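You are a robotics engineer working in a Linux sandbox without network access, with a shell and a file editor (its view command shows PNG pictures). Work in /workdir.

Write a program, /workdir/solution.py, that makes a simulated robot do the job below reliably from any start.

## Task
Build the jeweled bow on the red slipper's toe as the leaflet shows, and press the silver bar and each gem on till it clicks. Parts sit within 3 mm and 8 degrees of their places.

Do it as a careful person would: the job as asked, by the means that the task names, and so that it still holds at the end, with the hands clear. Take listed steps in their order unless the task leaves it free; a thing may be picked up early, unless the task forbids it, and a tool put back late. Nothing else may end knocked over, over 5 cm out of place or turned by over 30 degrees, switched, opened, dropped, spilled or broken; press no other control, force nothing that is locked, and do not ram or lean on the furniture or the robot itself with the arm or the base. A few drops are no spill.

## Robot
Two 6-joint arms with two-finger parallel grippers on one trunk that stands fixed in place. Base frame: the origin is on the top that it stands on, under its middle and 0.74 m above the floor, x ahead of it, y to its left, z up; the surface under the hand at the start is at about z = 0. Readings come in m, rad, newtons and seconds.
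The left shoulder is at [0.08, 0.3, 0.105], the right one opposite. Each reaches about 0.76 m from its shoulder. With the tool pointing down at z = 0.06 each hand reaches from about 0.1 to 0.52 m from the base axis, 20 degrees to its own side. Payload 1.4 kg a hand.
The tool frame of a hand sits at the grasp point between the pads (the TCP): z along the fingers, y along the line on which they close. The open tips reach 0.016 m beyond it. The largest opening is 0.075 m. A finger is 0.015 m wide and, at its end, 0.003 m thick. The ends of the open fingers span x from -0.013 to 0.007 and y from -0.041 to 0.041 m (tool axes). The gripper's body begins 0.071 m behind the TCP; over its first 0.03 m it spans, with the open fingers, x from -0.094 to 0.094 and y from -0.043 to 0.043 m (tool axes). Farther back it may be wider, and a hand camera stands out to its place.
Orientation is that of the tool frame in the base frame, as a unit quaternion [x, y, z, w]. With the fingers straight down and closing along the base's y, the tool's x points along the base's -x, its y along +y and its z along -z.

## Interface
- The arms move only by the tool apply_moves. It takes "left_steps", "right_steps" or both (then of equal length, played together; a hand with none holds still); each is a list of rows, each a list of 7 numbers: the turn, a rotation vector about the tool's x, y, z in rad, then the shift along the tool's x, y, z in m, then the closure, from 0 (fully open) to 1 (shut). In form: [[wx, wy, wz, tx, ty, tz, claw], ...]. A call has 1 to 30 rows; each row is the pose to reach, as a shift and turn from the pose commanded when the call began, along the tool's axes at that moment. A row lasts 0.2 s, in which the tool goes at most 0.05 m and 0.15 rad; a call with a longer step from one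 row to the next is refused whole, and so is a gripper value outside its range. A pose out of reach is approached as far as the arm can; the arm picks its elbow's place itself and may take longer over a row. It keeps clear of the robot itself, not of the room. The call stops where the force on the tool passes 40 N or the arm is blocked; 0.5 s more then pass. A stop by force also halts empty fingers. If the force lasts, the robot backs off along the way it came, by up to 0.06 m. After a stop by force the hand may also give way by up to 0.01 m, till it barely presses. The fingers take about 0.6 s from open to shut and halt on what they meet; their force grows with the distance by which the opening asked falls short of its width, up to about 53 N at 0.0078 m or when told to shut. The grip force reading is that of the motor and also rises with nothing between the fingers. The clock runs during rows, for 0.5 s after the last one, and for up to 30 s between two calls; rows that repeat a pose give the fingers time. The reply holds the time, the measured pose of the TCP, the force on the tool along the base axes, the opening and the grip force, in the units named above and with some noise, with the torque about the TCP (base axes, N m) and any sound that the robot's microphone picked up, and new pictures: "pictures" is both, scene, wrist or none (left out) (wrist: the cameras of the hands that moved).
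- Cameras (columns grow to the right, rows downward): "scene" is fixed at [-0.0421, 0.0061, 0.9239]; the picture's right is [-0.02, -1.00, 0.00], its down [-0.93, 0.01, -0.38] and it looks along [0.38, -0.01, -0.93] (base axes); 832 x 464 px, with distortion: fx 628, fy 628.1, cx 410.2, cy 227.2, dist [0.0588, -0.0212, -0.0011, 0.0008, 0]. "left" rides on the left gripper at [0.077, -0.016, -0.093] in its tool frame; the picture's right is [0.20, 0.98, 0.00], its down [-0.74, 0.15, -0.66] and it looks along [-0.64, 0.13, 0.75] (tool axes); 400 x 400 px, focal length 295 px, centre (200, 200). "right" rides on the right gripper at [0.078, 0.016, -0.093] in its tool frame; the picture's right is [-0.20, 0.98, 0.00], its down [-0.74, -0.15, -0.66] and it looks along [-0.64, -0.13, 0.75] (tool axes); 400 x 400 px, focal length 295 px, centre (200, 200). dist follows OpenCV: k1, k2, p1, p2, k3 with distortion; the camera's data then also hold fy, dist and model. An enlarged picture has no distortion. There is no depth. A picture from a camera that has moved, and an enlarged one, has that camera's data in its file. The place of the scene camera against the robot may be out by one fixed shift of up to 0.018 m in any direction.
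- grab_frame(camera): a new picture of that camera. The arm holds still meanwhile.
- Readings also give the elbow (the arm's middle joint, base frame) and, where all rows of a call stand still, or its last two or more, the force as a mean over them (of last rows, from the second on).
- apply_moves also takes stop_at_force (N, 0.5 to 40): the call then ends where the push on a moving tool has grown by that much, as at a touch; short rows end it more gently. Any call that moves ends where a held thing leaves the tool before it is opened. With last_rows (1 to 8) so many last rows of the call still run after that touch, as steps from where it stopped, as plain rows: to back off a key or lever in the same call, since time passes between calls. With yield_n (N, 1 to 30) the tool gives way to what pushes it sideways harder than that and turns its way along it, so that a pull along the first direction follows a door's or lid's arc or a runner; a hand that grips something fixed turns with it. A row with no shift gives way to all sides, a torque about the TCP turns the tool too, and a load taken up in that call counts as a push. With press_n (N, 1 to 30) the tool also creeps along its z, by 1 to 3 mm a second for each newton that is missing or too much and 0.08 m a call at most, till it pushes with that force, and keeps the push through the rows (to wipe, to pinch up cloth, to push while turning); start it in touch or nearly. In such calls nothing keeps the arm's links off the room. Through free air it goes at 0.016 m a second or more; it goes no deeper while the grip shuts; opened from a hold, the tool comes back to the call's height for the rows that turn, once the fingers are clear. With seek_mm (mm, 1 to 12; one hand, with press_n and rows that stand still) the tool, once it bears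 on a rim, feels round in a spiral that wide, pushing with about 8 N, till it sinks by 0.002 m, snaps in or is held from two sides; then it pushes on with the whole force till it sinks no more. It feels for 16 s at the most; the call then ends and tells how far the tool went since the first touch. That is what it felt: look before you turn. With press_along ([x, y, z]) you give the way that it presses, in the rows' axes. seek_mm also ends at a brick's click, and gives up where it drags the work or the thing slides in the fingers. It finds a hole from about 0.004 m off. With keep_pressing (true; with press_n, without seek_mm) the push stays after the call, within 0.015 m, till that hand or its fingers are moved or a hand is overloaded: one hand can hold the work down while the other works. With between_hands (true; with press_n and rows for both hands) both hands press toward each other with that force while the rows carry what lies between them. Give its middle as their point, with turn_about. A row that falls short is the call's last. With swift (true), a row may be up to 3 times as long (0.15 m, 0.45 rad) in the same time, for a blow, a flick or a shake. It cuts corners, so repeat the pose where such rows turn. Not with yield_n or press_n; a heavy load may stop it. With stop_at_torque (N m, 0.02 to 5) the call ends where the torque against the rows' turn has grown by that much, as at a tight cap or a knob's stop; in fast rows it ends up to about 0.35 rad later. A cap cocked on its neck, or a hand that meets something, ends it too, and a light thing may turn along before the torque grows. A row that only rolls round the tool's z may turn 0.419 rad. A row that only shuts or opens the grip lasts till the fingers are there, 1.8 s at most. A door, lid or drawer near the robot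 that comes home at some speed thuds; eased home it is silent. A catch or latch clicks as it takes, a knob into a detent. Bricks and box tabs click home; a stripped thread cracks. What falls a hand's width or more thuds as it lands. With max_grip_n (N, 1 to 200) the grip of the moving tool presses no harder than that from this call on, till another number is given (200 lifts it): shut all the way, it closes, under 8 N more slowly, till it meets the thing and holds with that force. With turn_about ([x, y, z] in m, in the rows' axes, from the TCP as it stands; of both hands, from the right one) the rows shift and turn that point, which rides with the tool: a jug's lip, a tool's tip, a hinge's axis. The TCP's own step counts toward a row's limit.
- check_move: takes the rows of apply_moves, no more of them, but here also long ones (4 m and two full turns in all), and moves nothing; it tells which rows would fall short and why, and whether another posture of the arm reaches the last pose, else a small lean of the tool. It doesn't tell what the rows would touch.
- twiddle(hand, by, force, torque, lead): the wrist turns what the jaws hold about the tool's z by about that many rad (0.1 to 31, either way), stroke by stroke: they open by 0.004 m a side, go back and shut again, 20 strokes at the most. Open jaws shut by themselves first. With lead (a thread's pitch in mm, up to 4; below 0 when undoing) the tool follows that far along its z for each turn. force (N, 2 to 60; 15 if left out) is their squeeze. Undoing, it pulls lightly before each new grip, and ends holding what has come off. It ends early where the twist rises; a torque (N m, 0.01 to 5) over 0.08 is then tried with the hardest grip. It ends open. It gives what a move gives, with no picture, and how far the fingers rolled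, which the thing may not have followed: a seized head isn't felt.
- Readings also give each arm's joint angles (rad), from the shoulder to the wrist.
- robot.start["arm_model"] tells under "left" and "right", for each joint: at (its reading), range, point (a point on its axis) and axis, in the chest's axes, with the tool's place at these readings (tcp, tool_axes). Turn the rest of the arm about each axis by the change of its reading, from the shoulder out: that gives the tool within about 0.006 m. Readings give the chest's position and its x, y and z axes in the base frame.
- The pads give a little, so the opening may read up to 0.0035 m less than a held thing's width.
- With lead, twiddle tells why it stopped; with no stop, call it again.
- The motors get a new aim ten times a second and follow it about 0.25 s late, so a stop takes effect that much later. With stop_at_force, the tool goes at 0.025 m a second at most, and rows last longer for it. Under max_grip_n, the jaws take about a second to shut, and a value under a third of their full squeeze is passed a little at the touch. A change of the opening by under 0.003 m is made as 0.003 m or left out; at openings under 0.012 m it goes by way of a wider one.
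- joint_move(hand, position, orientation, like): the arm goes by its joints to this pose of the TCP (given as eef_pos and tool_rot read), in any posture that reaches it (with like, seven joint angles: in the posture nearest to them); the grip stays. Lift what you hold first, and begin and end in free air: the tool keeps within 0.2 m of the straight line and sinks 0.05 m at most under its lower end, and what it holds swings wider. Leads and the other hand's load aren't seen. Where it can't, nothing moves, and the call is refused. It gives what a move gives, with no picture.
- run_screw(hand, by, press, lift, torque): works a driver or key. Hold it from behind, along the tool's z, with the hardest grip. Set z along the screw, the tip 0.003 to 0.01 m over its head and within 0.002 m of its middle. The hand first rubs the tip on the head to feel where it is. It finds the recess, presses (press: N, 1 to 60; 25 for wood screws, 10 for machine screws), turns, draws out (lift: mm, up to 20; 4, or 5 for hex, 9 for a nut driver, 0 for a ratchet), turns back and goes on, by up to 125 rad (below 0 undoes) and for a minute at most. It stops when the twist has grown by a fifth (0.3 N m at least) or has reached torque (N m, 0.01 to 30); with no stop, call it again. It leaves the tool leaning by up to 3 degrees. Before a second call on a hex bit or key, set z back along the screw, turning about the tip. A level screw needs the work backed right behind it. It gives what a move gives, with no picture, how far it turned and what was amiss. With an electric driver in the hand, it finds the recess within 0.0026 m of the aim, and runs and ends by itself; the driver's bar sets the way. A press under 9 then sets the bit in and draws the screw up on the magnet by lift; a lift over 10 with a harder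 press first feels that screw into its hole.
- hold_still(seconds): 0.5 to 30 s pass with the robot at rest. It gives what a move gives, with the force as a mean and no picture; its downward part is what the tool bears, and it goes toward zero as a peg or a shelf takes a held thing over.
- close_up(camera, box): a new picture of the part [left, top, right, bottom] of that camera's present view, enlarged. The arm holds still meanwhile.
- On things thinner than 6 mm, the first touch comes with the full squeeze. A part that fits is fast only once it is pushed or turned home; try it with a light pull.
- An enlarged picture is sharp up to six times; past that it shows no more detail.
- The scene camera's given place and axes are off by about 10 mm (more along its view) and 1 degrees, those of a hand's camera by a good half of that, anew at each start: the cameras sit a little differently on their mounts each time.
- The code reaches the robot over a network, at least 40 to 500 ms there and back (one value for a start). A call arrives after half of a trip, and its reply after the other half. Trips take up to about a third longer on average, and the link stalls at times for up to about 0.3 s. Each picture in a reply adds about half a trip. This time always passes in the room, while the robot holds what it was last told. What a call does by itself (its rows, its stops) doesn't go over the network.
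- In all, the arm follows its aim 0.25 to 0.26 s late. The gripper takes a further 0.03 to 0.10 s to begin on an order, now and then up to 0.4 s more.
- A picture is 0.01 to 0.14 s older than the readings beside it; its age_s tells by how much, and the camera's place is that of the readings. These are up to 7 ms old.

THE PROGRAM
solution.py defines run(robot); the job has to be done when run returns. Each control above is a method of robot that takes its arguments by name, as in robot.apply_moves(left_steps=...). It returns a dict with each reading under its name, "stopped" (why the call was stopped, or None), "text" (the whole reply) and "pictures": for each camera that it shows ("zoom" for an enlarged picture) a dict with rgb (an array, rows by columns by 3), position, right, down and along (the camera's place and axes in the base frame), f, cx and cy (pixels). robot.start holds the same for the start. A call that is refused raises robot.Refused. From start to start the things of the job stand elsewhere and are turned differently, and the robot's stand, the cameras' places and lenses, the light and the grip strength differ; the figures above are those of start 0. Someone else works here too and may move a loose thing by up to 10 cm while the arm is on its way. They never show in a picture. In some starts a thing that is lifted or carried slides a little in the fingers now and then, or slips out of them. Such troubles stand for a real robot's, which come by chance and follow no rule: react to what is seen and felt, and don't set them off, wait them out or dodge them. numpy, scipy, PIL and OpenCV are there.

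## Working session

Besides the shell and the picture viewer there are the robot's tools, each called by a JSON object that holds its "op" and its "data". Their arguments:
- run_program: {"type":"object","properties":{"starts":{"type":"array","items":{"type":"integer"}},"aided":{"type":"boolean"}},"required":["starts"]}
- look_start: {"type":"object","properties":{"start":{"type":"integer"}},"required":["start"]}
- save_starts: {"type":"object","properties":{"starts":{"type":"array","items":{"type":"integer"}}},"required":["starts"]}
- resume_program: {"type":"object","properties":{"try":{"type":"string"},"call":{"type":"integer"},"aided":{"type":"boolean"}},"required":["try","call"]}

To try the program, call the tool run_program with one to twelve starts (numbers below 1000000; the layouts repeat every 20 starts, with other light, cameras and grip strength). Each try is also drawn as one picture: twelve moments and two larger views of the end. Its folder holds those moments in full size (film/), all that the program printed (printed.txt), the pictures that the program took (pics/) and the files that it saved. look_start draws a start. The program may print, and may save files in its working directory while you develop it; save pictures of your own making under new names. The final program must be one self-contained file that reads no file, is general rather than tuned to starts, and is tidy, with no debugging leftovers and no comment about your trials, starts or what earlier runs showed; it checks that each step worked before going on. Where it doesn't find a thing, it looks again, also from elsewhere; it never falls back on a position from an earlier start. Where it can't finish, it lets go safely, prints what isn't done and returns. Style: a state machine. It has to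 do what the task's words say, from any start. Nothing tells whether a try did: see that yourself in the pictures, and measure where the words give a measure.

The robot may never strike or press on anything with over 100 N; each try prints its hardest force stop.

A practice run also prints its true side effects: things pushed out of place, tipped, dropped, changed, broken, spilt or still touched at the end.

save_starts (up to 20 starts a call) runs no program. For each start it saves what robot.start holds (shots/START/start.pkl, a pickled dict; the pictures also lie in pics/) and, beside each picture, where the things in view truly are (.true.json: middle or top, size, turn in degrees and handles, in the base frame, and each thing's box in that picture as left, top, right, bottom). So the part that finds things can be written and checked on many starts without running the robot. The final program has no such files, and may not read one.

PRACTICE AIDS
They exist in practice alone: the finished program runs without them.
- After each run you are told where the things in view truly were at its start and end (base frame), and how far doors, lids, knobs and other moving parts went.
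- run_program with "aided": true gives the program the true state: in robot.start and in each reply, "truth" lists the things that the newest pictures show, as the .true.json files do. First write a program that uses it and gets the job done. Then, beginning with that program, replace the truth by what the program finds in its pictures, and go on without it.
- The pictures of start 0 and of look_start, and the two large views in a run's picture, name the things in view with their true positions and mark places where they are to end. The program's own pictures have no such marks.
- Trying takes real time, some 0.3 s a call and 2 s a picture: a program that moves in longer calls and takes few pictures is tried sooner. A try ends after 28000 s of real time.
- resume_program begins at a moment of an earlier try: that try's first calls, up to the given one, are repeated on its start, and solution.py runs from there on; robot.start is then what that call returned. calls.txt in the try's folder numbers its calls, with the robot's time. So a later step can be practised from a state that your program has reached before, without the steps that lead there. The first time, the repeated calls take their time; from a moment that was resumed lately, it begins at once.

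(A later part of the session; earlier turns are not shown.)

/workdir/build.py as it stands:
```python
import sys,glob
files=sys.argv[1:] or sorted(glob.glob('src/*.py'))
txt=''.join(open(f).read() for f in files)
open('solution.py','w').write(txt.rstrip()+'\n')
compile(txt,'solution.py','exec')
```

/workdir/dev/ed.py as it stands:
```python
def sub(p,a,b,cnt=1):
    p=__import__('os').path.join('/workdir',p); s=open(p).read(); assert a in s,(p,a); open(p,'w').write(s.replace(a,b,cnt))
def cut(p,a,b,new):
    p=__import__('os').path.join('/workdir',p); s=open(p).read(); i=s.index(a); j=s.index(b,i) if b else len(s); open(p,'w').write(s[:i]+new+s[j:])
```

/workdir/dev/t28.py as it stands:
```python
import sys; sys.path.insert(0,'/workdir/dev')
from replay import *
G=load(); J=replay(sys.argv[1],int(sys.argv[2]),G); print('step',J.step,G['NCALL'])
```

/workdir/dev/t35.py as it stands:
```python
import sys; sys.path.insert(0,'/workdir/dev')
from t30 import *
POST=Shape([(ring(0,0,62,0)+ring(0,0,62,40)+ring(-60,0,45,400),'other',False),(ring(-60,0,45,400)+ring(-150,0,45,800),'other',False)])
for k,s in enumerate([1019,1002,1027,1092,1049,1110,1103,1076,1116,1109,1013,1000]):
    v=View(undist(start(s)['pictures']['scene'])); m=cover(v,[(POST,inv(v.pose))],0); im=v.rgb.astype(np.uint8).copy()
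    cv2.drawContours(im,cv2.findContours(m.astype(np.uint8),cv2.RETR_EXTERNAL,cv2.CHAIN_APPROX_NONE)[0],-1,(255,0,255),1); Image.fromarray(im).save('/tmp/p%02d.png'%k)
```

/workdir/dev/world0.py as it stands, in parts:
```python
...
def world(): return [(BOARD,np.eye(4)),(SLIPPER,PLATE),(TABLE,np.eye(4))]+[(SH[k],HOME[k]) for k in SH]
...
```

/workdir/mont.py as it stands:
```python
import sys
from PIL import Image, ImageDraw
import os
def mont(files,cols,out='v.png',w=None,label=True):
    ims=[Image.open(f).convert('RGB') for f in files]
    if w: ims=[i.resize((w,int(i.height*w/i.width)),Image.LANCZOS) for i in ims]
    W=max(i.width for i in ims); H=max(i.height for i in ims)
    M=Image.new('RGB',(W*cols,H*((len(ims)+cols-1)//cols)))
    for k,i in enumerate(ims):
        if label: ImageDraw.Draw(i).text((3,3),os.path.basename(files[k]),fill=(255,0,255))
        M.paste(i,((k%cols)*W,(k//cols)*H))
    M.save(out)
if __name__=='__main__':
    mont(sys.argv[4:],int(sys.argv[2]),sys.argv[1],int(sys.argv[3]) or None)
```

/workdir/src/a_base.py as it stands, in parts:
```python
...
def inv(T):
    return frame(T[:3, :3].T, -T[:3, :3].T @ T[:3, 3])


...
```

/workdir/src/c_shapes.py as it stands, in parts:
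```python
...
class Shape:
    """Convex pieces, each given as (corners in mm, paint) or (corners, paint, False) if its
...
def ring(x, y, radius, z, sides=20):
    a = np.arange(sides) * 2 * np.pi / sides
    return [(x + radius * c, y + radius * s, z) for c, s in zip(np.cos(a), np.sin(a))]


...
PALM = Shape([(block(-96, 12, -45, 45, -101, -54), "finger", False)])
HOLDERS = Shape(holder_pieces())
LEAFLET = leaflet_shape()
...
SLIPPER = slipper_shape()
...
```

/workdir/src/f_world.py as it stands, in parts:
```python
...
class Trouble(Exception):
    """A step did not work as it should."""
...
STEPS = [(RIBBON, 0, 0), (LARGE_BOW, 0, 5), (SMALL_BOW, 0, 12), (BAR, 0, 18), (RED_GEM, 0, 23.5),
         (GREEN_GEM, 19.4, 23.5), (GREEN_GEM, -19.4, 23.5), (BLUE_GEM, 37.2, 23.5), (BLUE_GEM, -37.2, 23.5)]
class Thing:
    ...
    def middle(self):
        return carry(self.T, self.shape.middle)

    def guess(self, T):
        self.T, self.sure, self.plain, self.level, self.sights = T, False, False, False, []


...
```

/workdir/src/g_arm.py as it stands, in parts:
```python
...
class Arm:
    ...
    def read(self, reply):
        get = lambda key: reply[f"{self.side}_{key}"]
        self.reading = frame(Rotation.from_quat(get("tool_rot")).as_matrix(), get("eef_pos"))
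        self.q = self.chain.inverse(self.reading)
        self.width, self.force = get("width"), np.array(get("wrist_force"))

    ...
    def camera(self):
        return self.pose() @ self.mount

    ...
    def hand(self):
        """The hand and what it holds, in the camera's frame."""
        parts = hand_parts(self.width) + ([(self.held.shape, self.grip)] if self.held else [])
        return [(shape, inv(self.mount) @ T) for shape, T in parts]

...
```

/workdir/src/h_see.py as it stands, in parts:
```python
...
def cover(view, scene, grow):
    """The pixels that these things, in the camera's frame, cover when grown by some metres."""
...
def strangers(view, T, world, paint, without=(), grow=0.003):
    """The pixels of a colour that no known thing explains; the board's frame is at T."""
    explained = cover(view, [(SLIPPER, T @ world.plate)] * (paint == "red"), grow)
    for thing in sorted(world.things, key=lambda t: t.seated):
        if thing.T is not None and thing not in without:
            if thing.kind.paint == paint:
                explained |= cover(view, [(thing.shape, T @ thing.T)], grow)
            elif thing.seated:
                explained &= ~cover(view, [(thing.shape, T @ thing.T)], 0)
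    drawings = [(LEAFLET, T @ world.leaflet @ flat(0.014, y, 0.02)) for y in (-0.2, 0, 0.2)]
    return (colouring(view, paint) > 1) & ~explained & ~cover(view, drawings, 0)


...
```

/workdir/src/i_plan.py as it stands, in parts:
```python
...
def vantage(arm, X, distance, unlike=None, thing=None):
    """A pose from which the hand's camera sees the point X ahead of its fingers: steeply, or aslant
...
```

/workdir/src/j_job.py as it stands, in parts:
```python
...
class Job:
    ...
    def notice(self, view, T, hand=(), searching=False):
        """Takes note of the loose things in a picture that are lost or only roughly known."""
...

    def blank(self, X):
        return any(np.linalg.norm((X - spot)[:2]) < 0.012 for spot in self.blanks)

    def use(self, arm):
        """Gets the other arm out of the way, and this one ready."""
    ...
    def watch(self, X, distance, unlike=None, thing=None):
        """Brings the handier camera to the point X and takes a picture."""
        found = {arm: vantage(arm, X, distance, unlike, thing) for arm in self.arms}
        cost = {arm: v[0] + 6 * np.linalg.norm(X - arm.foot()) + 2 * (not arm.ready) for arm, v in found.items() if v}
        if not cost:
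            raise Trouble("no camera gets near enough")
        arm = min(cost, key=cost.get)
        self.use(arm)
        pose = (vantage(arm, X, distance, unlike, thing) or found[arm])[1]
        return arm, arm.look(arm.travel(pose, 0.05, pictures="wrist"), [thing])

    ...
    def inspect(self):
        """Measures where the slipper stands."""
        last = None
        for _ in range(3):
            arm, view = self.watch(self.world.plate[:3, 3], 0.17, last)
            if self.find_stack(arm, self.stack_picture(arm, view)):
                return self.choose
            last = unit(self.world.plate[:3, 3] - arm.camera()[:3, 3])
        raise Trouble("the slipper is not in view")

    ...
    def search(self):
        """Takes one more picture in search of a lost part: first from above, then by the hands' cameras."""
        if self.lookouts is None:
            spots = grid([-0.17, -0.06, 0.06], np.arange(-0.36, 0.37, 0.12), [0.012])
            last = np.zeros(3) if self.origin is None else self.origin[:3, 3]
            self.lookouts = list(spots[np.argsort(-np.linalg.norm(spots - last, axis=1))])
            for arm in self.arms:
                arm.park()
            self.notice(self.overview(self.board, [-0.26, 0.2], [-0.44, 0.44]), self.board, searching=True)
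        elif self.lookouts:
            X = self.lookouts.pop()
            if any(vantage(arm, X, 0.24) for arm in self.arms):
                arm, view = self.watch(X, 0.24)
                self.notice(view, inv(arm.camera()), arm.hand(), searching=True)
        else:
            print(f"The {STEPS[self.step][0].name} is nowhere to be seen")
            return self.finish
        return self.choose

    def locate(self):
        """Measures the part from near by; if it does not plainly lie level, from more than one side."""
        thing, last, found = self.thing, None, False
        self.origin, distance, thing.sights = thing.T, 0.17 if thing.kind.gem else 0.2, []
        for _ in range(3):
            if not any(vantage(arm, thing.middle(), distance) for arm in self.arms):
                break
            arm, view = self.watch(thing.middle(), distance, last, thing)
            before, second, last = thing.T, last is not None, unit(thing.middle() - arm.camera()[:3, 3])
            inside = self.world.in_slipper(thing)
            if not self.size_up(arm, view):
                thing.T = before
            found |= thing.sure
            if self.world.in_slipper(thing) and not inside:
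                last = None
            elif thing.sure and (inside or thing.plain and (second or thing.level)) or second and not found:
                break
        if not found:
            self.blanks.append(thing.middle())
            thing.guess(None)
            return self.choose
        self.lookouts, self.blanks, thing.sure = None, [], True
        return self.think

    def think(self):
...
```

View /workdir/a.png

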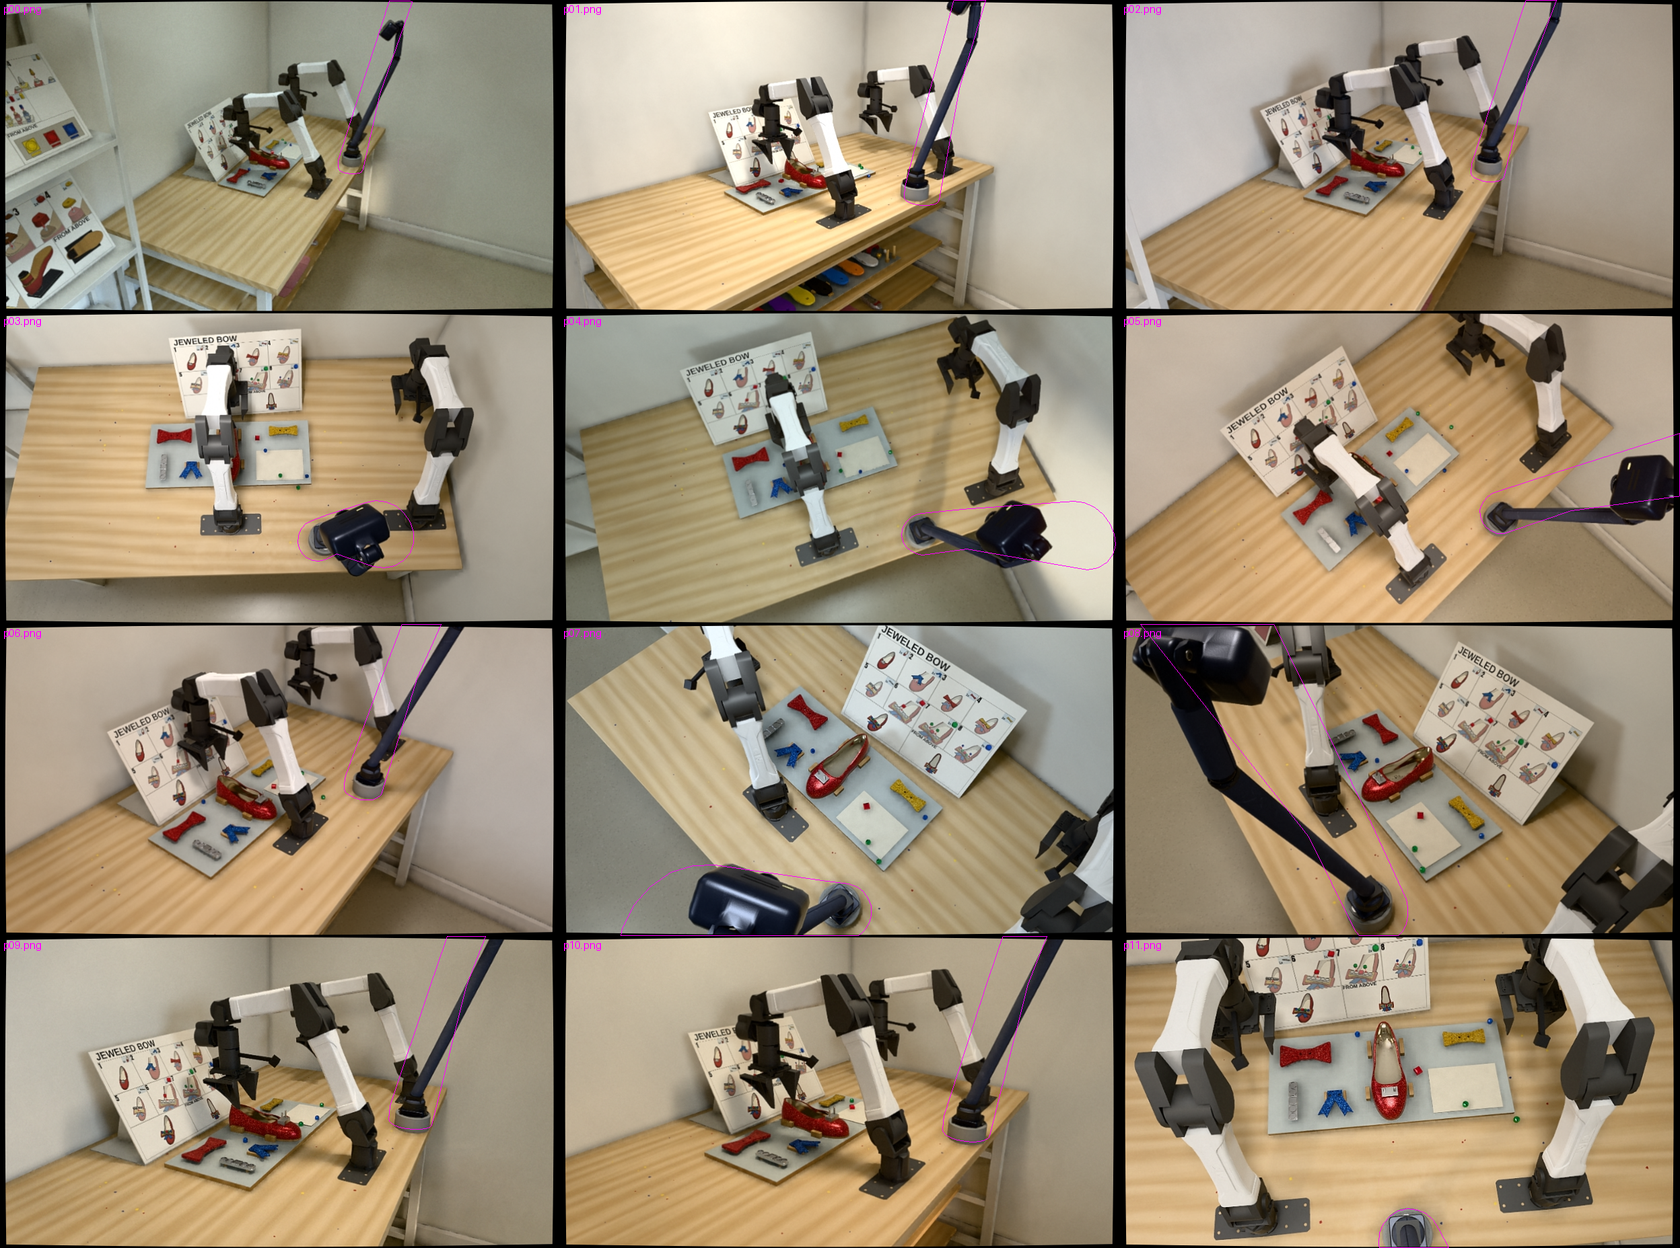

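```bash
cd /workdir && awk '/APPROACH step 8/{p=1} p' runs/037_start501/trace.txt | cut -c1-150 | head -36; echo; awk '/PICK step 6/{p=1} p' runs/037_start501/trace.txt | cut -c1-150 | head -44
```

```text
APPROACH step 8 #253 t 596
   travel #254 r to [-138.19 -198.56   46.86] off [-0.38  0.75 -0.56 -0.81  0.41  0.36] F [1.  3.2 1.4] w 20.4 
   look o087 right 0.94 210 moved [ 0.33  0.1   0.9   0.21 -0.05  0.03] 
   gem_pose blue gem 2 mid [-128.59 -196.85    6.78] tilt 90 az -168 miss 0.28 lead 0.79
   thing o088 blue gem 0.99 236 moved [ 0.4  -0.16  0.02  0.01 -0.02 -0.69] at [-128.21 -196.94    6.3 ] tilt 90 yaw -79
PICK step 8 #256 t 601
   settle #257 r to [-138.14 -198.92   28.86] off [-0.04  0.44  0.39 -0.02 -0.04 -0.14] F [0.3 0.9 0.7] w 20.4 
   settle #258 r to [-138.14 -198.92   16.86] off [-0.6  -0.22  0.8  -0.31  0.05  0.24] F [-0.9  0.1 -0.1] w 20.4 
   line #260 r to [-138.63 -199.3    47.61] off [-1.66 -2.72 -5.53 -0.76  0.3   0.17] F [-0.7 -1.6 -2.1] w 11.2 
SET_DOWN step 8 #260 t 612
   travel #262 r to [ -67.88 -242.89   66.48] off [ 0.   -0.28  3.11 -0.42 -1.04  0.72] F [ 0.  -0.7  2.9] w 11.2 
   look o089 right 1.00 249 moved [ 0.2  -0.17  0.46 -0.02  0.06  0.03] 
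   held o090 0.92 181 moved [-0.12  0.04  0.14 -0.07 -0.05 -0.2 ] at [-5.81  0.04 19.7 ]
   settle #264 r to [ -67.88 -242.89   35.68] off [-0.58 -0.39  0.65 -0.23  0.22 -0.06] F [ 0.7  0.2 -0.7] w 11.2 
   line #266 r to [ -67.88 -242.89   66.48] off [-2.67 -0.95 -5.05 -0.44  0.97 -0.07] F [-0.5  0.2 -2.2] w 20.2 
LOCATE step 8 #266 t 627
   travel #267 r to [ -76.97 -231.5    85.08] off [ 0.14 -1.62  0.78  0.38  0.04 -0.72] F [-0.9 -1.9 -1.9] w 50.4 
   look o091 right 0.99 247 moved [-0.03 -0.1   0.05 -0.02  0.11 -0.04] 
   gem_pose blue gem 1 mid [ -69.84 -237.73   21.15] tilt 0 az 0 miss 0.22 lead 0.42
   thing o092 blue gem 0.96 213 moved [-0.09  0.03  0.    0.01  0.02 -0.29] at [ -69.93 -237.71   21.15] tilt 0 yaw -0
THINK step 8 #268 t 631
   plan left cost 0.6 tool x [ 0.97  0.25 -0.  ] z [-0.  0. -1.] open 23 seat x [-0.01  1.    0.  ] 0.6s
   travel #269 r to [ -56.9  -457.77  193.76] off [ 1.24  1.36 -4.25 -0.5   0.6  -0.05] F [ 0.5  0.8 -2.7] w 50.4 
APPROACH step 8 #269 t 637
   travel #271 l to [ -69.92 -237.72   65.7 ] off [ 2.52  3.75  2.26 -0.09  0.2   1.04] F [-1.3  3.6 -1. ] w 23.2 
   look o093 left 0.98 239 moved [ 0.24  0.3   0.14  0.03 -0.06 -0.04] 
   gem_pose blue gem 2 mid [ -69.98 -237.62   21.45] tilt 0 az 0 miss 0.19 lead 0.44
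   thing o094 blue gem 0.94 198 moved [-0.12  0.01  0.    0.   -0.01 -0.22] at [ -70.1  -237.62   21.15] tilt 0 yaw -0
PICK step 8 #273 t 645
   settle #274 l to [ -70.1  -237.62   47.7 ] off [ 0.35  0.65  0.36 -0.16  0.01  0.03] F [-0.8 -0.7  0.1] w 23.2 
   settle #275 l to [ -70.1  -237.62   35.7 ] off [-0.16  0.9  -0.68  0.16  0.17  0.03] F [-1.9  2.2  0.1] w 23.2 
   line #277 l to [ -70.1  -237.62   65.7 ] off [-0.3   1.86 -6.29  0.71  0.47  0.04] F [-1.5  2.3 -1.4] w 11.2 
BRING step 8 #277 t 656
   travel #278 l to [-61.01 -38.91 130.11] off [ 1.56 -3.49 -2.28  0.03 -0.12 -0.92] F [ 3.2 -2.2  1.4] w 11.2 
ALIGN step 8 #278 t 660
   settle #279 l to [-61.01 -38.91 115.11] off [-0.17 -0.26 -0.74  0.12  0.15 -0.07] F [ 0.5 -0.7  0.5] w 11.2 

PICK step 6 #171 t 404
   settle #172 l to [   9.99 -266.8    44.98] off [ 0.41  0.64 -1.07  0.4   0.08  0.06] F [-2.4  4.1 -1.6] w 24.4 
   settle #173 l to [   9.99 -266.8    32.98] off [ 0.22 -0.36 -0.99 -0.11  0.02  0.09] F [ 1.3 -2.6  0.2] w 24.4 
   line #175 l to [   9.99 -266.8    62.98] off [-0.1   0.27  2.86 -0.23 -0.03  0.02] F [-3.8  4.3 -1.6] w 12.3 
BRING step 6 #175 t 414
   travel #176 l to [-62.19 -15.07 130.15] off [ 2.38 -3.04 -0.59  0.02 -0.41  0.25] F [ 3.  -1.3  1.9] w 12.3 
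ALIGN step 6 #176 t 418
   settle #177 l to [-62.19 -15.07 115.15] off [ 1.01 -0.06  0.04 -0.14 -0.25  0.3 ] F [ 0.9 -0.2  0.1] w 12.3 
   look o055 left 0.99 246 moved [ 0.28 -0.26 -0.   -0.09 -0.06  0.01] 
   held o056 0.74 111 moved [-0.22  0.11 -0.39  0.13  0.18  0.12] at [ 1.47  0.11 20.42]
   held o057 0.72 110 moved [ 0.11  0.03 -0.82  0.5   0.66  0.34] at [ 1.81  0.03 19.99]
   stack o058 0.88 192 plate [-61.63  -2.81   0.81]
INSERT step 6 #179 t 422
   settle #180 l to [-61.58 -16.59 109.68] off [-0.11  0.21  0.26 -0.16  0.13 -0.08] F [-0.1  0.   0.8] w 12.3 
   settle #181 l to [-61.58 -16.59 105.68] off [ 0.44 -0.65  0.53 -0.25 -0.1  -0.04] F [ 2.1 -0.9  1.3] w 12.3 
PRESS step 6 #181 t 428
     push #182 [ 0.89  2.64 -0.92  0.63 -0.21  0.27] F [ 0.6 -1.7 12.1] w 12.3  
     push #183 [ 1.33  3.5  -0.91  0.79 -0.34  0.45] F [-1.2 -1.1 17.6] w 12.3  
     push #184 [ 0.08  4.72 -5.39  1.19  0.41  0.57] F [-0.6 -0.8 22.9] w 12.3  
     push #185 [-0.3   0.69 -0.04 -0.1  -0.28  0.32] F [-2.7  2.  -0.5] w 12.3  
EXAMINE step 6 #185 t 436
   look o059 left 0.98 241 moved [ 0.18 -0.28  0.06 -0.03 -0.01 -0.04] 
   stack o060 0.84 176 plate [-61.59  -3.05   0.83]
RELEASE step 6 #187 t 436
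   line #189 l to [-60.53 -16.99 130.9 ] off [-1.2   0.58 -4.43  0.23  0.39 -0.07] F [-2.1  1.1 -3.5] w 21.3 
CHECK step 6 #189 t 440
   settle #190 l to [-61.73 -16.41 129.48] off [-0.68  0.04 -0.59 -0.04 -0.02 -0.19] F [3.2 0.2 1.4] w 60.2 
   look o061 left 1.00 248 moved [ 0.35  0.15 -0.16  0.06 -0.04  0.09] 
   stack o062 0.87 185 plate [-61.62  -2.76   0.74]
   thing o063 green gem 0.80 79 moved [ 0.25 -0.76 -0.05 -0.55  0.7   0.71] at [-60.98 -23.16  92.7 ] tilt 1 yaw -44
TAMP step 6 #191 t 442
   travel #192 l to [-61.37 -22.16 134.  ] off [-1.13  1.48 -0.05 -0.65 -0.08  0.63] F [-2.6  2.6 -2.6] w 0.0 
   look o064 left 0.99 235 moved [-0.24 -0.19  0.17 -0.06  0.   -0.02] 
   settle #193 l to [-61.37 -22.16 120.  ] off [-0.79 -0.14 -0.06 -0.02  0.12 -0.14] F [-1.1  0.6  0.2] w 0.0 
   settle #194 l to [-61.37 -22.16 113.  ] off [ 0.77 -0.76  3.07 -0.34 -0.56 -0.24] F [ 0.1 -0.2  1.6] w 0.0 
     push #195 [-0.26 -0.22 -0.82 -0.23  0.3   0.1 ] F [ 1.2 -2.2 12.2] w 0.0  
     push #196 [-0.15  0.08 -2.11 -0.36  0.47  0.11] F [-0.3 -1.9 17. ] w 0.0  snap
     push #197 [ 0.41  0.61 -1.19 -0.42 -0.01  0.12] F [ 0.5 -1.6  1.9] w 0.0  
   line #198 l to [-61.37 -22.16 139.  ] off [-1.01  0.35 -0.95 -0.41 -0.14 -0.26] F [-2.   2.9 -2.1] w 0.0 
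LOCATE step 7 #198 t 459
   travel #199 l to [  14.11 -121.19   82.43] off [-2.76  2.29  2.97  0.62 -0.08 -0.53] F [-6.6  4.8 -1.6] w 49.8 
   look o065 left 0.97 238 moved [-1.04 -0.63  0.32  0.08  0.04 -0.18] 
   gem_pose blue gem 1 mid [  15.91 -126.04   17.88] tilt 90 az 0 miss 0.22 lead 0.79
   thing o066 blue gem 0.98 227 moved [-0.08  0.05  0.01  0.    0.02  0.11] at [  15.83 -125.98   17.88] tilt 90 yaw 90
```

```bash
cd /workdir && tail -32 runs/037_start501/trace.txt | cut -c1-150 | head -22; grep -h -B8 -A3 '!!' runs/037_start513/trace.txt | cut -c1-150
```

```text
   travel #278 l to [-61.01 -38.91 130.11] off [ 1.56 -3.49 -2.28  0.03 -0.12 -0.92] F [ 3.2 -2.2  1.4] w 11.2 
ALIGN step 8 #278 t 660
   settle #279 l to [-61.01 -38.91 115.11] off [-0.17 -0.26 -0.74  0.12  0.15 -0.07] F [ 0.5 -0.7  0.5] w 11.2 
   look o095 left 0.99 240 moved [ 0.15 -0.01 -0.03 -0.06 -0.04  0.04] 
   held o096 0.79 125 moved [-0.16  0.12  0.11  0.38  0.29 -0.24] at [-0.42  0.12 20.22]
   stack o097 0.83 173 plate [-61.58  -2.7    0.73]
INSERT step 8 #281 t 663
   settle #282 l to [-61.37 -39.33 110.22] off [ 0.4   0.29 -0.64  0.1   0.11  0.12] F [-0.1  1.  -0.6] w 11.2 
   settle #283 l to [-61.37 -39.33 106.22] off [ 0.47  0.37  0.28 -0.22 -0.06  0.11] F [ 0.6 -0.3  0.2] w 11.2 
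PRESS step 8 #283 t 670
     push #284 [ 0.18  0.38 -0.9  -0.    0.21  0.19] F [-0.3 -1.9 11. ] w 11.2  
     push #285 [ 0.17  0.29 -2.   -0.08  0.29  0.29] F [ 1.3 -3.5 17.9] w 11.2  
     push #286 [-0.43  0.66 -3.06  0.23  0.61  0.3 ] F [-1.4 -2.6 23.6] w 11.2  
     push #287 [-0.01  0.73 -1.26 -0.08  0.12  0.25] F [-1.5 -0.4 -1.6] w 11.2  
EXAMINE step 8 #287 t 677
   look o098 left 0.98 234 moved [-0.18 -0.42  0.13 -0.02  0.04 -0.1 ] 
   stack o099 0.86 177 plate [-61.47  -1.83   0.81]
RELEASE step 8 #289 t 677
   #290 HEARD snap STOPPED None w 20.2
   line #291 l to [-61.13 -39.11 129.97] off [-0.11  0.55 -1.87  0.16  0.16  0.  ] F [-1.1  1.2 -0.8] w 20.2 
FINISH step 9 #291 t 681
   travel #292 l to [-55.87 135.51 196.36] off [ 3.12 -0.82 -0.61  0.45 -0.2  -1.04] F [ 2.3 -0.4  1.9] w 20.2 
APPROACH step 4 #87 t 207
   travel #89 l to [  -8.96 -179.21   65.7 ] off [-4.03 -3.7   3.27 -0.66 -0.14 -1.23] F [-1.1  0.8 -0.2] w 26.2 
   look o030 left 0.98 238 moved [-0.98  0.27 -0.45 -0.16 -0.12 -0.1 ] 
   gem_pose red gem 2 mid [  -8.96 -179.05   21.54] tilt 0 az 0 miss 0.23 lead 0.44
   thing o031 red gem 0.98 231 moved [-0.02  0.11 -0.   -0.   -0.    0.87] at [  -8.98 -178.95   21.15] tilt 0 yaw 41
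PICK step 4 #91 t 216
   settle #92 l to [  -8.98 -178.94   47.7 ] off [-1.1   0.07  0.43  0.04 -0.21 -0.24] F [ 0.2 -1.5  0.6] w 26.2 
   settle #93 l to [  -8.98 -178.95   35.7 ] off [ 0.88 -0.53  0.65 -0.32 -0.22  0.01] F [0.  1.5 0.4] w 26.2 
  !! Trouble('the hand did not get the red gem')
RECOVER step 4 #94 t 225
   line #95 l to [  -8.49 -179.7    66.24] off [-1.43  1.04 -8.38  0.68  1.07  0.01] F [ 0.2 -0.1 -3.2] w 0.0 
LOCATE step 4 #95 t 228
```

```bash
cd /workdir && grep -h -A12 '!!' runs/037_start513/trace.txt | cut -c1-130 | tail -9; cat > /tmp/e.py <<'EOF'
exec(open('/workdir/dev/ed.py').read())
sub('src/c_shapes.py','HOLDERS = Shape(','''POST = Shape([(ring(0, 0, 58, 0) + ring(0, 0, 58, 110), "other", False),
              (ring(0, 0, 45, 90) + ring(-240, 0, 45, 650), "other", False)])
HOLDERS = Shape(''')
sub('src/h_see.py','''    explained = cover(view, [(SLIPPER, T @ world.plate)] * (paint == "red"), grow)
''','''    explained = cover(view, {"red": [(SLIPPER, T @ world.plate)], "blue": [(POST, T @ world.base)]}.get(paint, []), grow)
''')
sub('src/j_job.py','''    def blank(self, X):
        return any(np.linalg.norm((X - spot)[:2]) < 0.012 for spot in self.blanks)
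''','''    def blank(self, X):
        """How often the point X was looked at in vain."""
        return sum(np.linalg.norm((X - place)[:2]) < 0.012 for place in self.blanks)
''')
sub('src/j_job.py','''        """Brings the handier camera to the point X and takes a picture."""''','''        """Brings the handier camera to the point X. Returns its arm and its picture, if any gets near enough."""''')
sub('src/j_job.py','''            raise Trouble("no camera gets near enough")
''','''            return None, None
''')
sub('src/j_job.py','''            arm, view = self.watch(self.world.plate[:3, 3], 0.17, last)
''','''            arm, view = self.watch(self.world.plate[:3, 3], 0.17, last)
            if not arm:
                break
''')
cut('src/j_job.py','''            X = self.lookouts.pop()''','''        return self.choose

    def locate''','''            arm, view = self.watch(self.lookouts.pop(), 0.24)
            if arm:
                self.notice(view, inv(arm.camera()), arm.hand(), searching=True)
        else:
            self.lookouts, self.blanks, self.setbacks = None, [], self.setbacks + 3
            raise Trouble(f"the {STEPS[self.step][0].name} is nowhere to be seen")
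''')
sub('src/j_job.py','''        for _ in range(3):
            if not any(vantage(arm, thing.middle(), distance) for arm in self.arms):
                break
            arm, view = self.watch(thing.middle(), distance, last, thing)
''','''        self.blanks.append(thing.middle())
        for _ in range(3 if self.blank(thing.middle()) < 3 else 0):
            arm, view = self.watch(thing.middle(), distance, last, thing)
            if not arm:
                break
''')
sub('src/j_job.py','''            self.blanks.append(thing.middle())
            thing.guess(None)
''','''            thing.guess(None)
''')
EOF
python3 /tmp/e.py; sed -i 's/^POST=.*$//' dev/t35.py; python3 dev/t35.py; python3 mont.py a.png 4 400 /tmp/p0[2-9].png; sed -n '/def inspect/,/def think/p' src/j_job.py
```

```text
   travel #96 l to [ -15.51 -175.39   85.35] off [ 0.52  1.35 -5.9   0.29  0.95 -0.24] F [ 0.1  0.3 -2.1] w 50.4 
   look o032 left 0.98 235 moved [-0.55 -0.28 -0.23  0.05  0.08 -0.08] 
   gem_pose red gem 1 mid [   9.02 -109.42   20.08] tilt 15 az -0 miss 0.75 lead 0.26
   thing o033 red gem 0.82 201 moved [ 0.15  0.05 -0.1  -0.71 -0.69 -3.51] at [   9.09 -109.39   20.  ] tilt 14 yaw 47
   travel #98 l to [  13.73 -103.57   84.21] off [-1.72 -0.52 -3.29  0.88  0.62  0.25] F [ 2.9 -2.9  0.2] w 50.4 
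   look o034 left 0.99 236 moved [-0.75 -0.57  0.45  0.06 -0.14  0.05] 
   gem_pose red gem 2 mid [   8.9  -109.68   20.34] tilt 15 az -0 miss 0.69 lead 0.27
   gem_pose red gem 1 mid [   9.04 -109.82   20.08] tilt 15 az -0 miss 0.62 lead 0.22
   thing o035 red gem 0.98 233 moved [-0.27  0.16  0.11 -0.15  0.53 -3.25] at [   8.68 -109.6    20.44] tilt 16 yaw 48
    def inspect(self):
        """Measures where the slipper stands."""
        last = None
        for _ in range(3):
            arm, view = self.watch(self.world.plate[:3, 3], 0.17, last)
            if not arm:
                break
            if self.find_stack(arm, self.stack_picture(arm, view)):
                return self.choose
            last = unit(self.world.plate[:3, 3] - arm.camera()[:3, 3])
        raise Trouble("the slipper is not in view")

    def choose(self):
        if self.step == len(STEPS):
            return self.finish
        kind = STEPS[self.step][0]
        known = [t for t in self.world.things if t.kind is kind and not t.seated and t.T is not None]
        if not known:
            return self.search
        self.thing = self.thing if self.thing in known else known[0]
        return self.think if self.thing.sure or not (kind.gem or self.setbacks) else self.locate

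    def search(self):
        """Takes one more picture in search of a lost part: first from above, then by the hands' cameras."""
        if self.lookouts is None:
            spots = grid([-0.17, -0.06, 0.06], np.arange(-0.36, 0.37, 0.12), [0.012])
            last = np.zeros(3) if self.origin is None else self.origin[:3, 3]
            self.lookouts = list(spots[np.argsort(-np.linalg.norm(spots - last, axis=1))])
            for arm in self.arms:
                arm.park()
            self.notice(self.overview(self.board, [-0.26, 0.2], [-0.44, 0.44]), self.board, searching=True)
        elif self.lookouts:
            arm, view = self.watch(self.lookouts.pop(), 0.24)
            if arm:
                self.notice(view, inv(arm.camera()), arm.hand(), searching=True)
        else:
            self.lookouts, self.blanks, self.setbacks = None, [], self.setbacks + 3
            raise Trouble(f"the {STEPS[self.step][0].name} is nowhere to be seen")
        return self.choose

    def locate(self):
        """Measures the part from near by; if it does not plainly lie level, from more than one side."""
        thing, last, found = self.thing, None, False
        self.origin, distance, thing.sights = thing.T, 0.17 if thing.kind.gem else 0.2, []
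        self.blanks.append(thing.middle())
        for _ in range(3 if self.blank(thing.middle()) < 3 else 0):
            arm, view = self.watch(thing.middle(), distance, last, thing)
            if not arm:
                break
            before, second, last = thing.T, last is not None, unit(thing.middle() - arm.camera()[:3, 3])
            inside = self.world.in_slipper(thing)
            if not self.size_up(arm, view):
                thing.T = before
            found |= thing.sure
            if self.world.in_slipper(thing) and not inside:
                last = None
            elif thing.sure and (inside or thing.plain and (second or thing.level)) or second and not found:
                break
        if not found:
            thing.guess(None)
            return self.choose
        self.lookouts, self.blanks, thing.sure = None, [], True
        return self.think

    def think(self):
```

View /workdir/a.png

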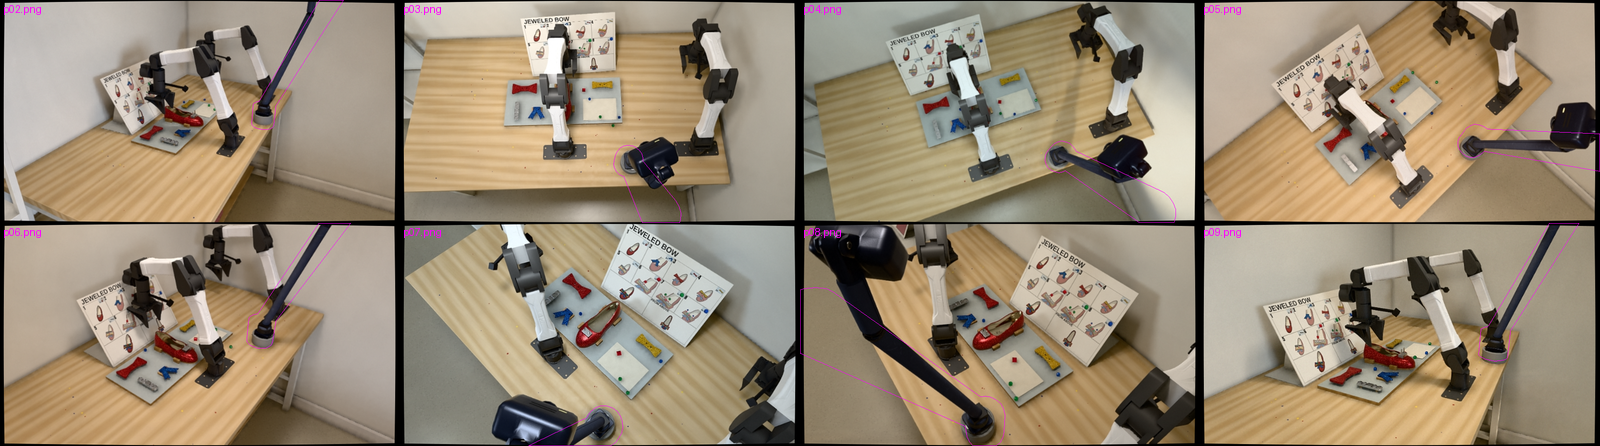

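```bash
cd /workdir && sed -i 's/ring(-240, 0, 45, 650)/ring(-180, 0, 45, 580)/' src/c_shapes.py && python3 build.py src/*.py dev/hook.py && OMP_NUM_THREADS=1 python3 dev/t28.py runs/037_start503 40 | tail -1; head -7 /tmp/rp/trace.txt
```

```text
step 1 [41]
SURVEY step 0 #0 t 0
   noticed red gem [ -18.98 -123.59   20.9 ]
   noticed green gem [ -49.34 -241.38   20.9 ]
   noticed green gem [-167.66 -184.01    6.  ]
   noticed blue gem [  38.49 -293.28    6.  ]
   noticed blue gem [107.49  72.57  17.6 ]
INSPECT step 0 #4 t 6
```

```bash
cd /workdir && wc -l src/*.py solution.py && ls runs | tail -15
```

```text
   109 src/a_base.py
    76 src/b_kin.py
   192 src/c_shapes.py
   254 src/d_track.py
    97 src/e_find.py
   109 src/f_world.py
   409 src/g_arm.py
   412 src/h_see.py
   283 src/i_plan.py
   452 src/j_job.py
  2522 solution.py
  4915 total
036_start1099
036_start402
036_start419
037_start500
037_start501
037_start503
037_start504
037_start505
037_start506
037_start508
037_start511
037_start512
037_start513
037_start515
037_start516
```

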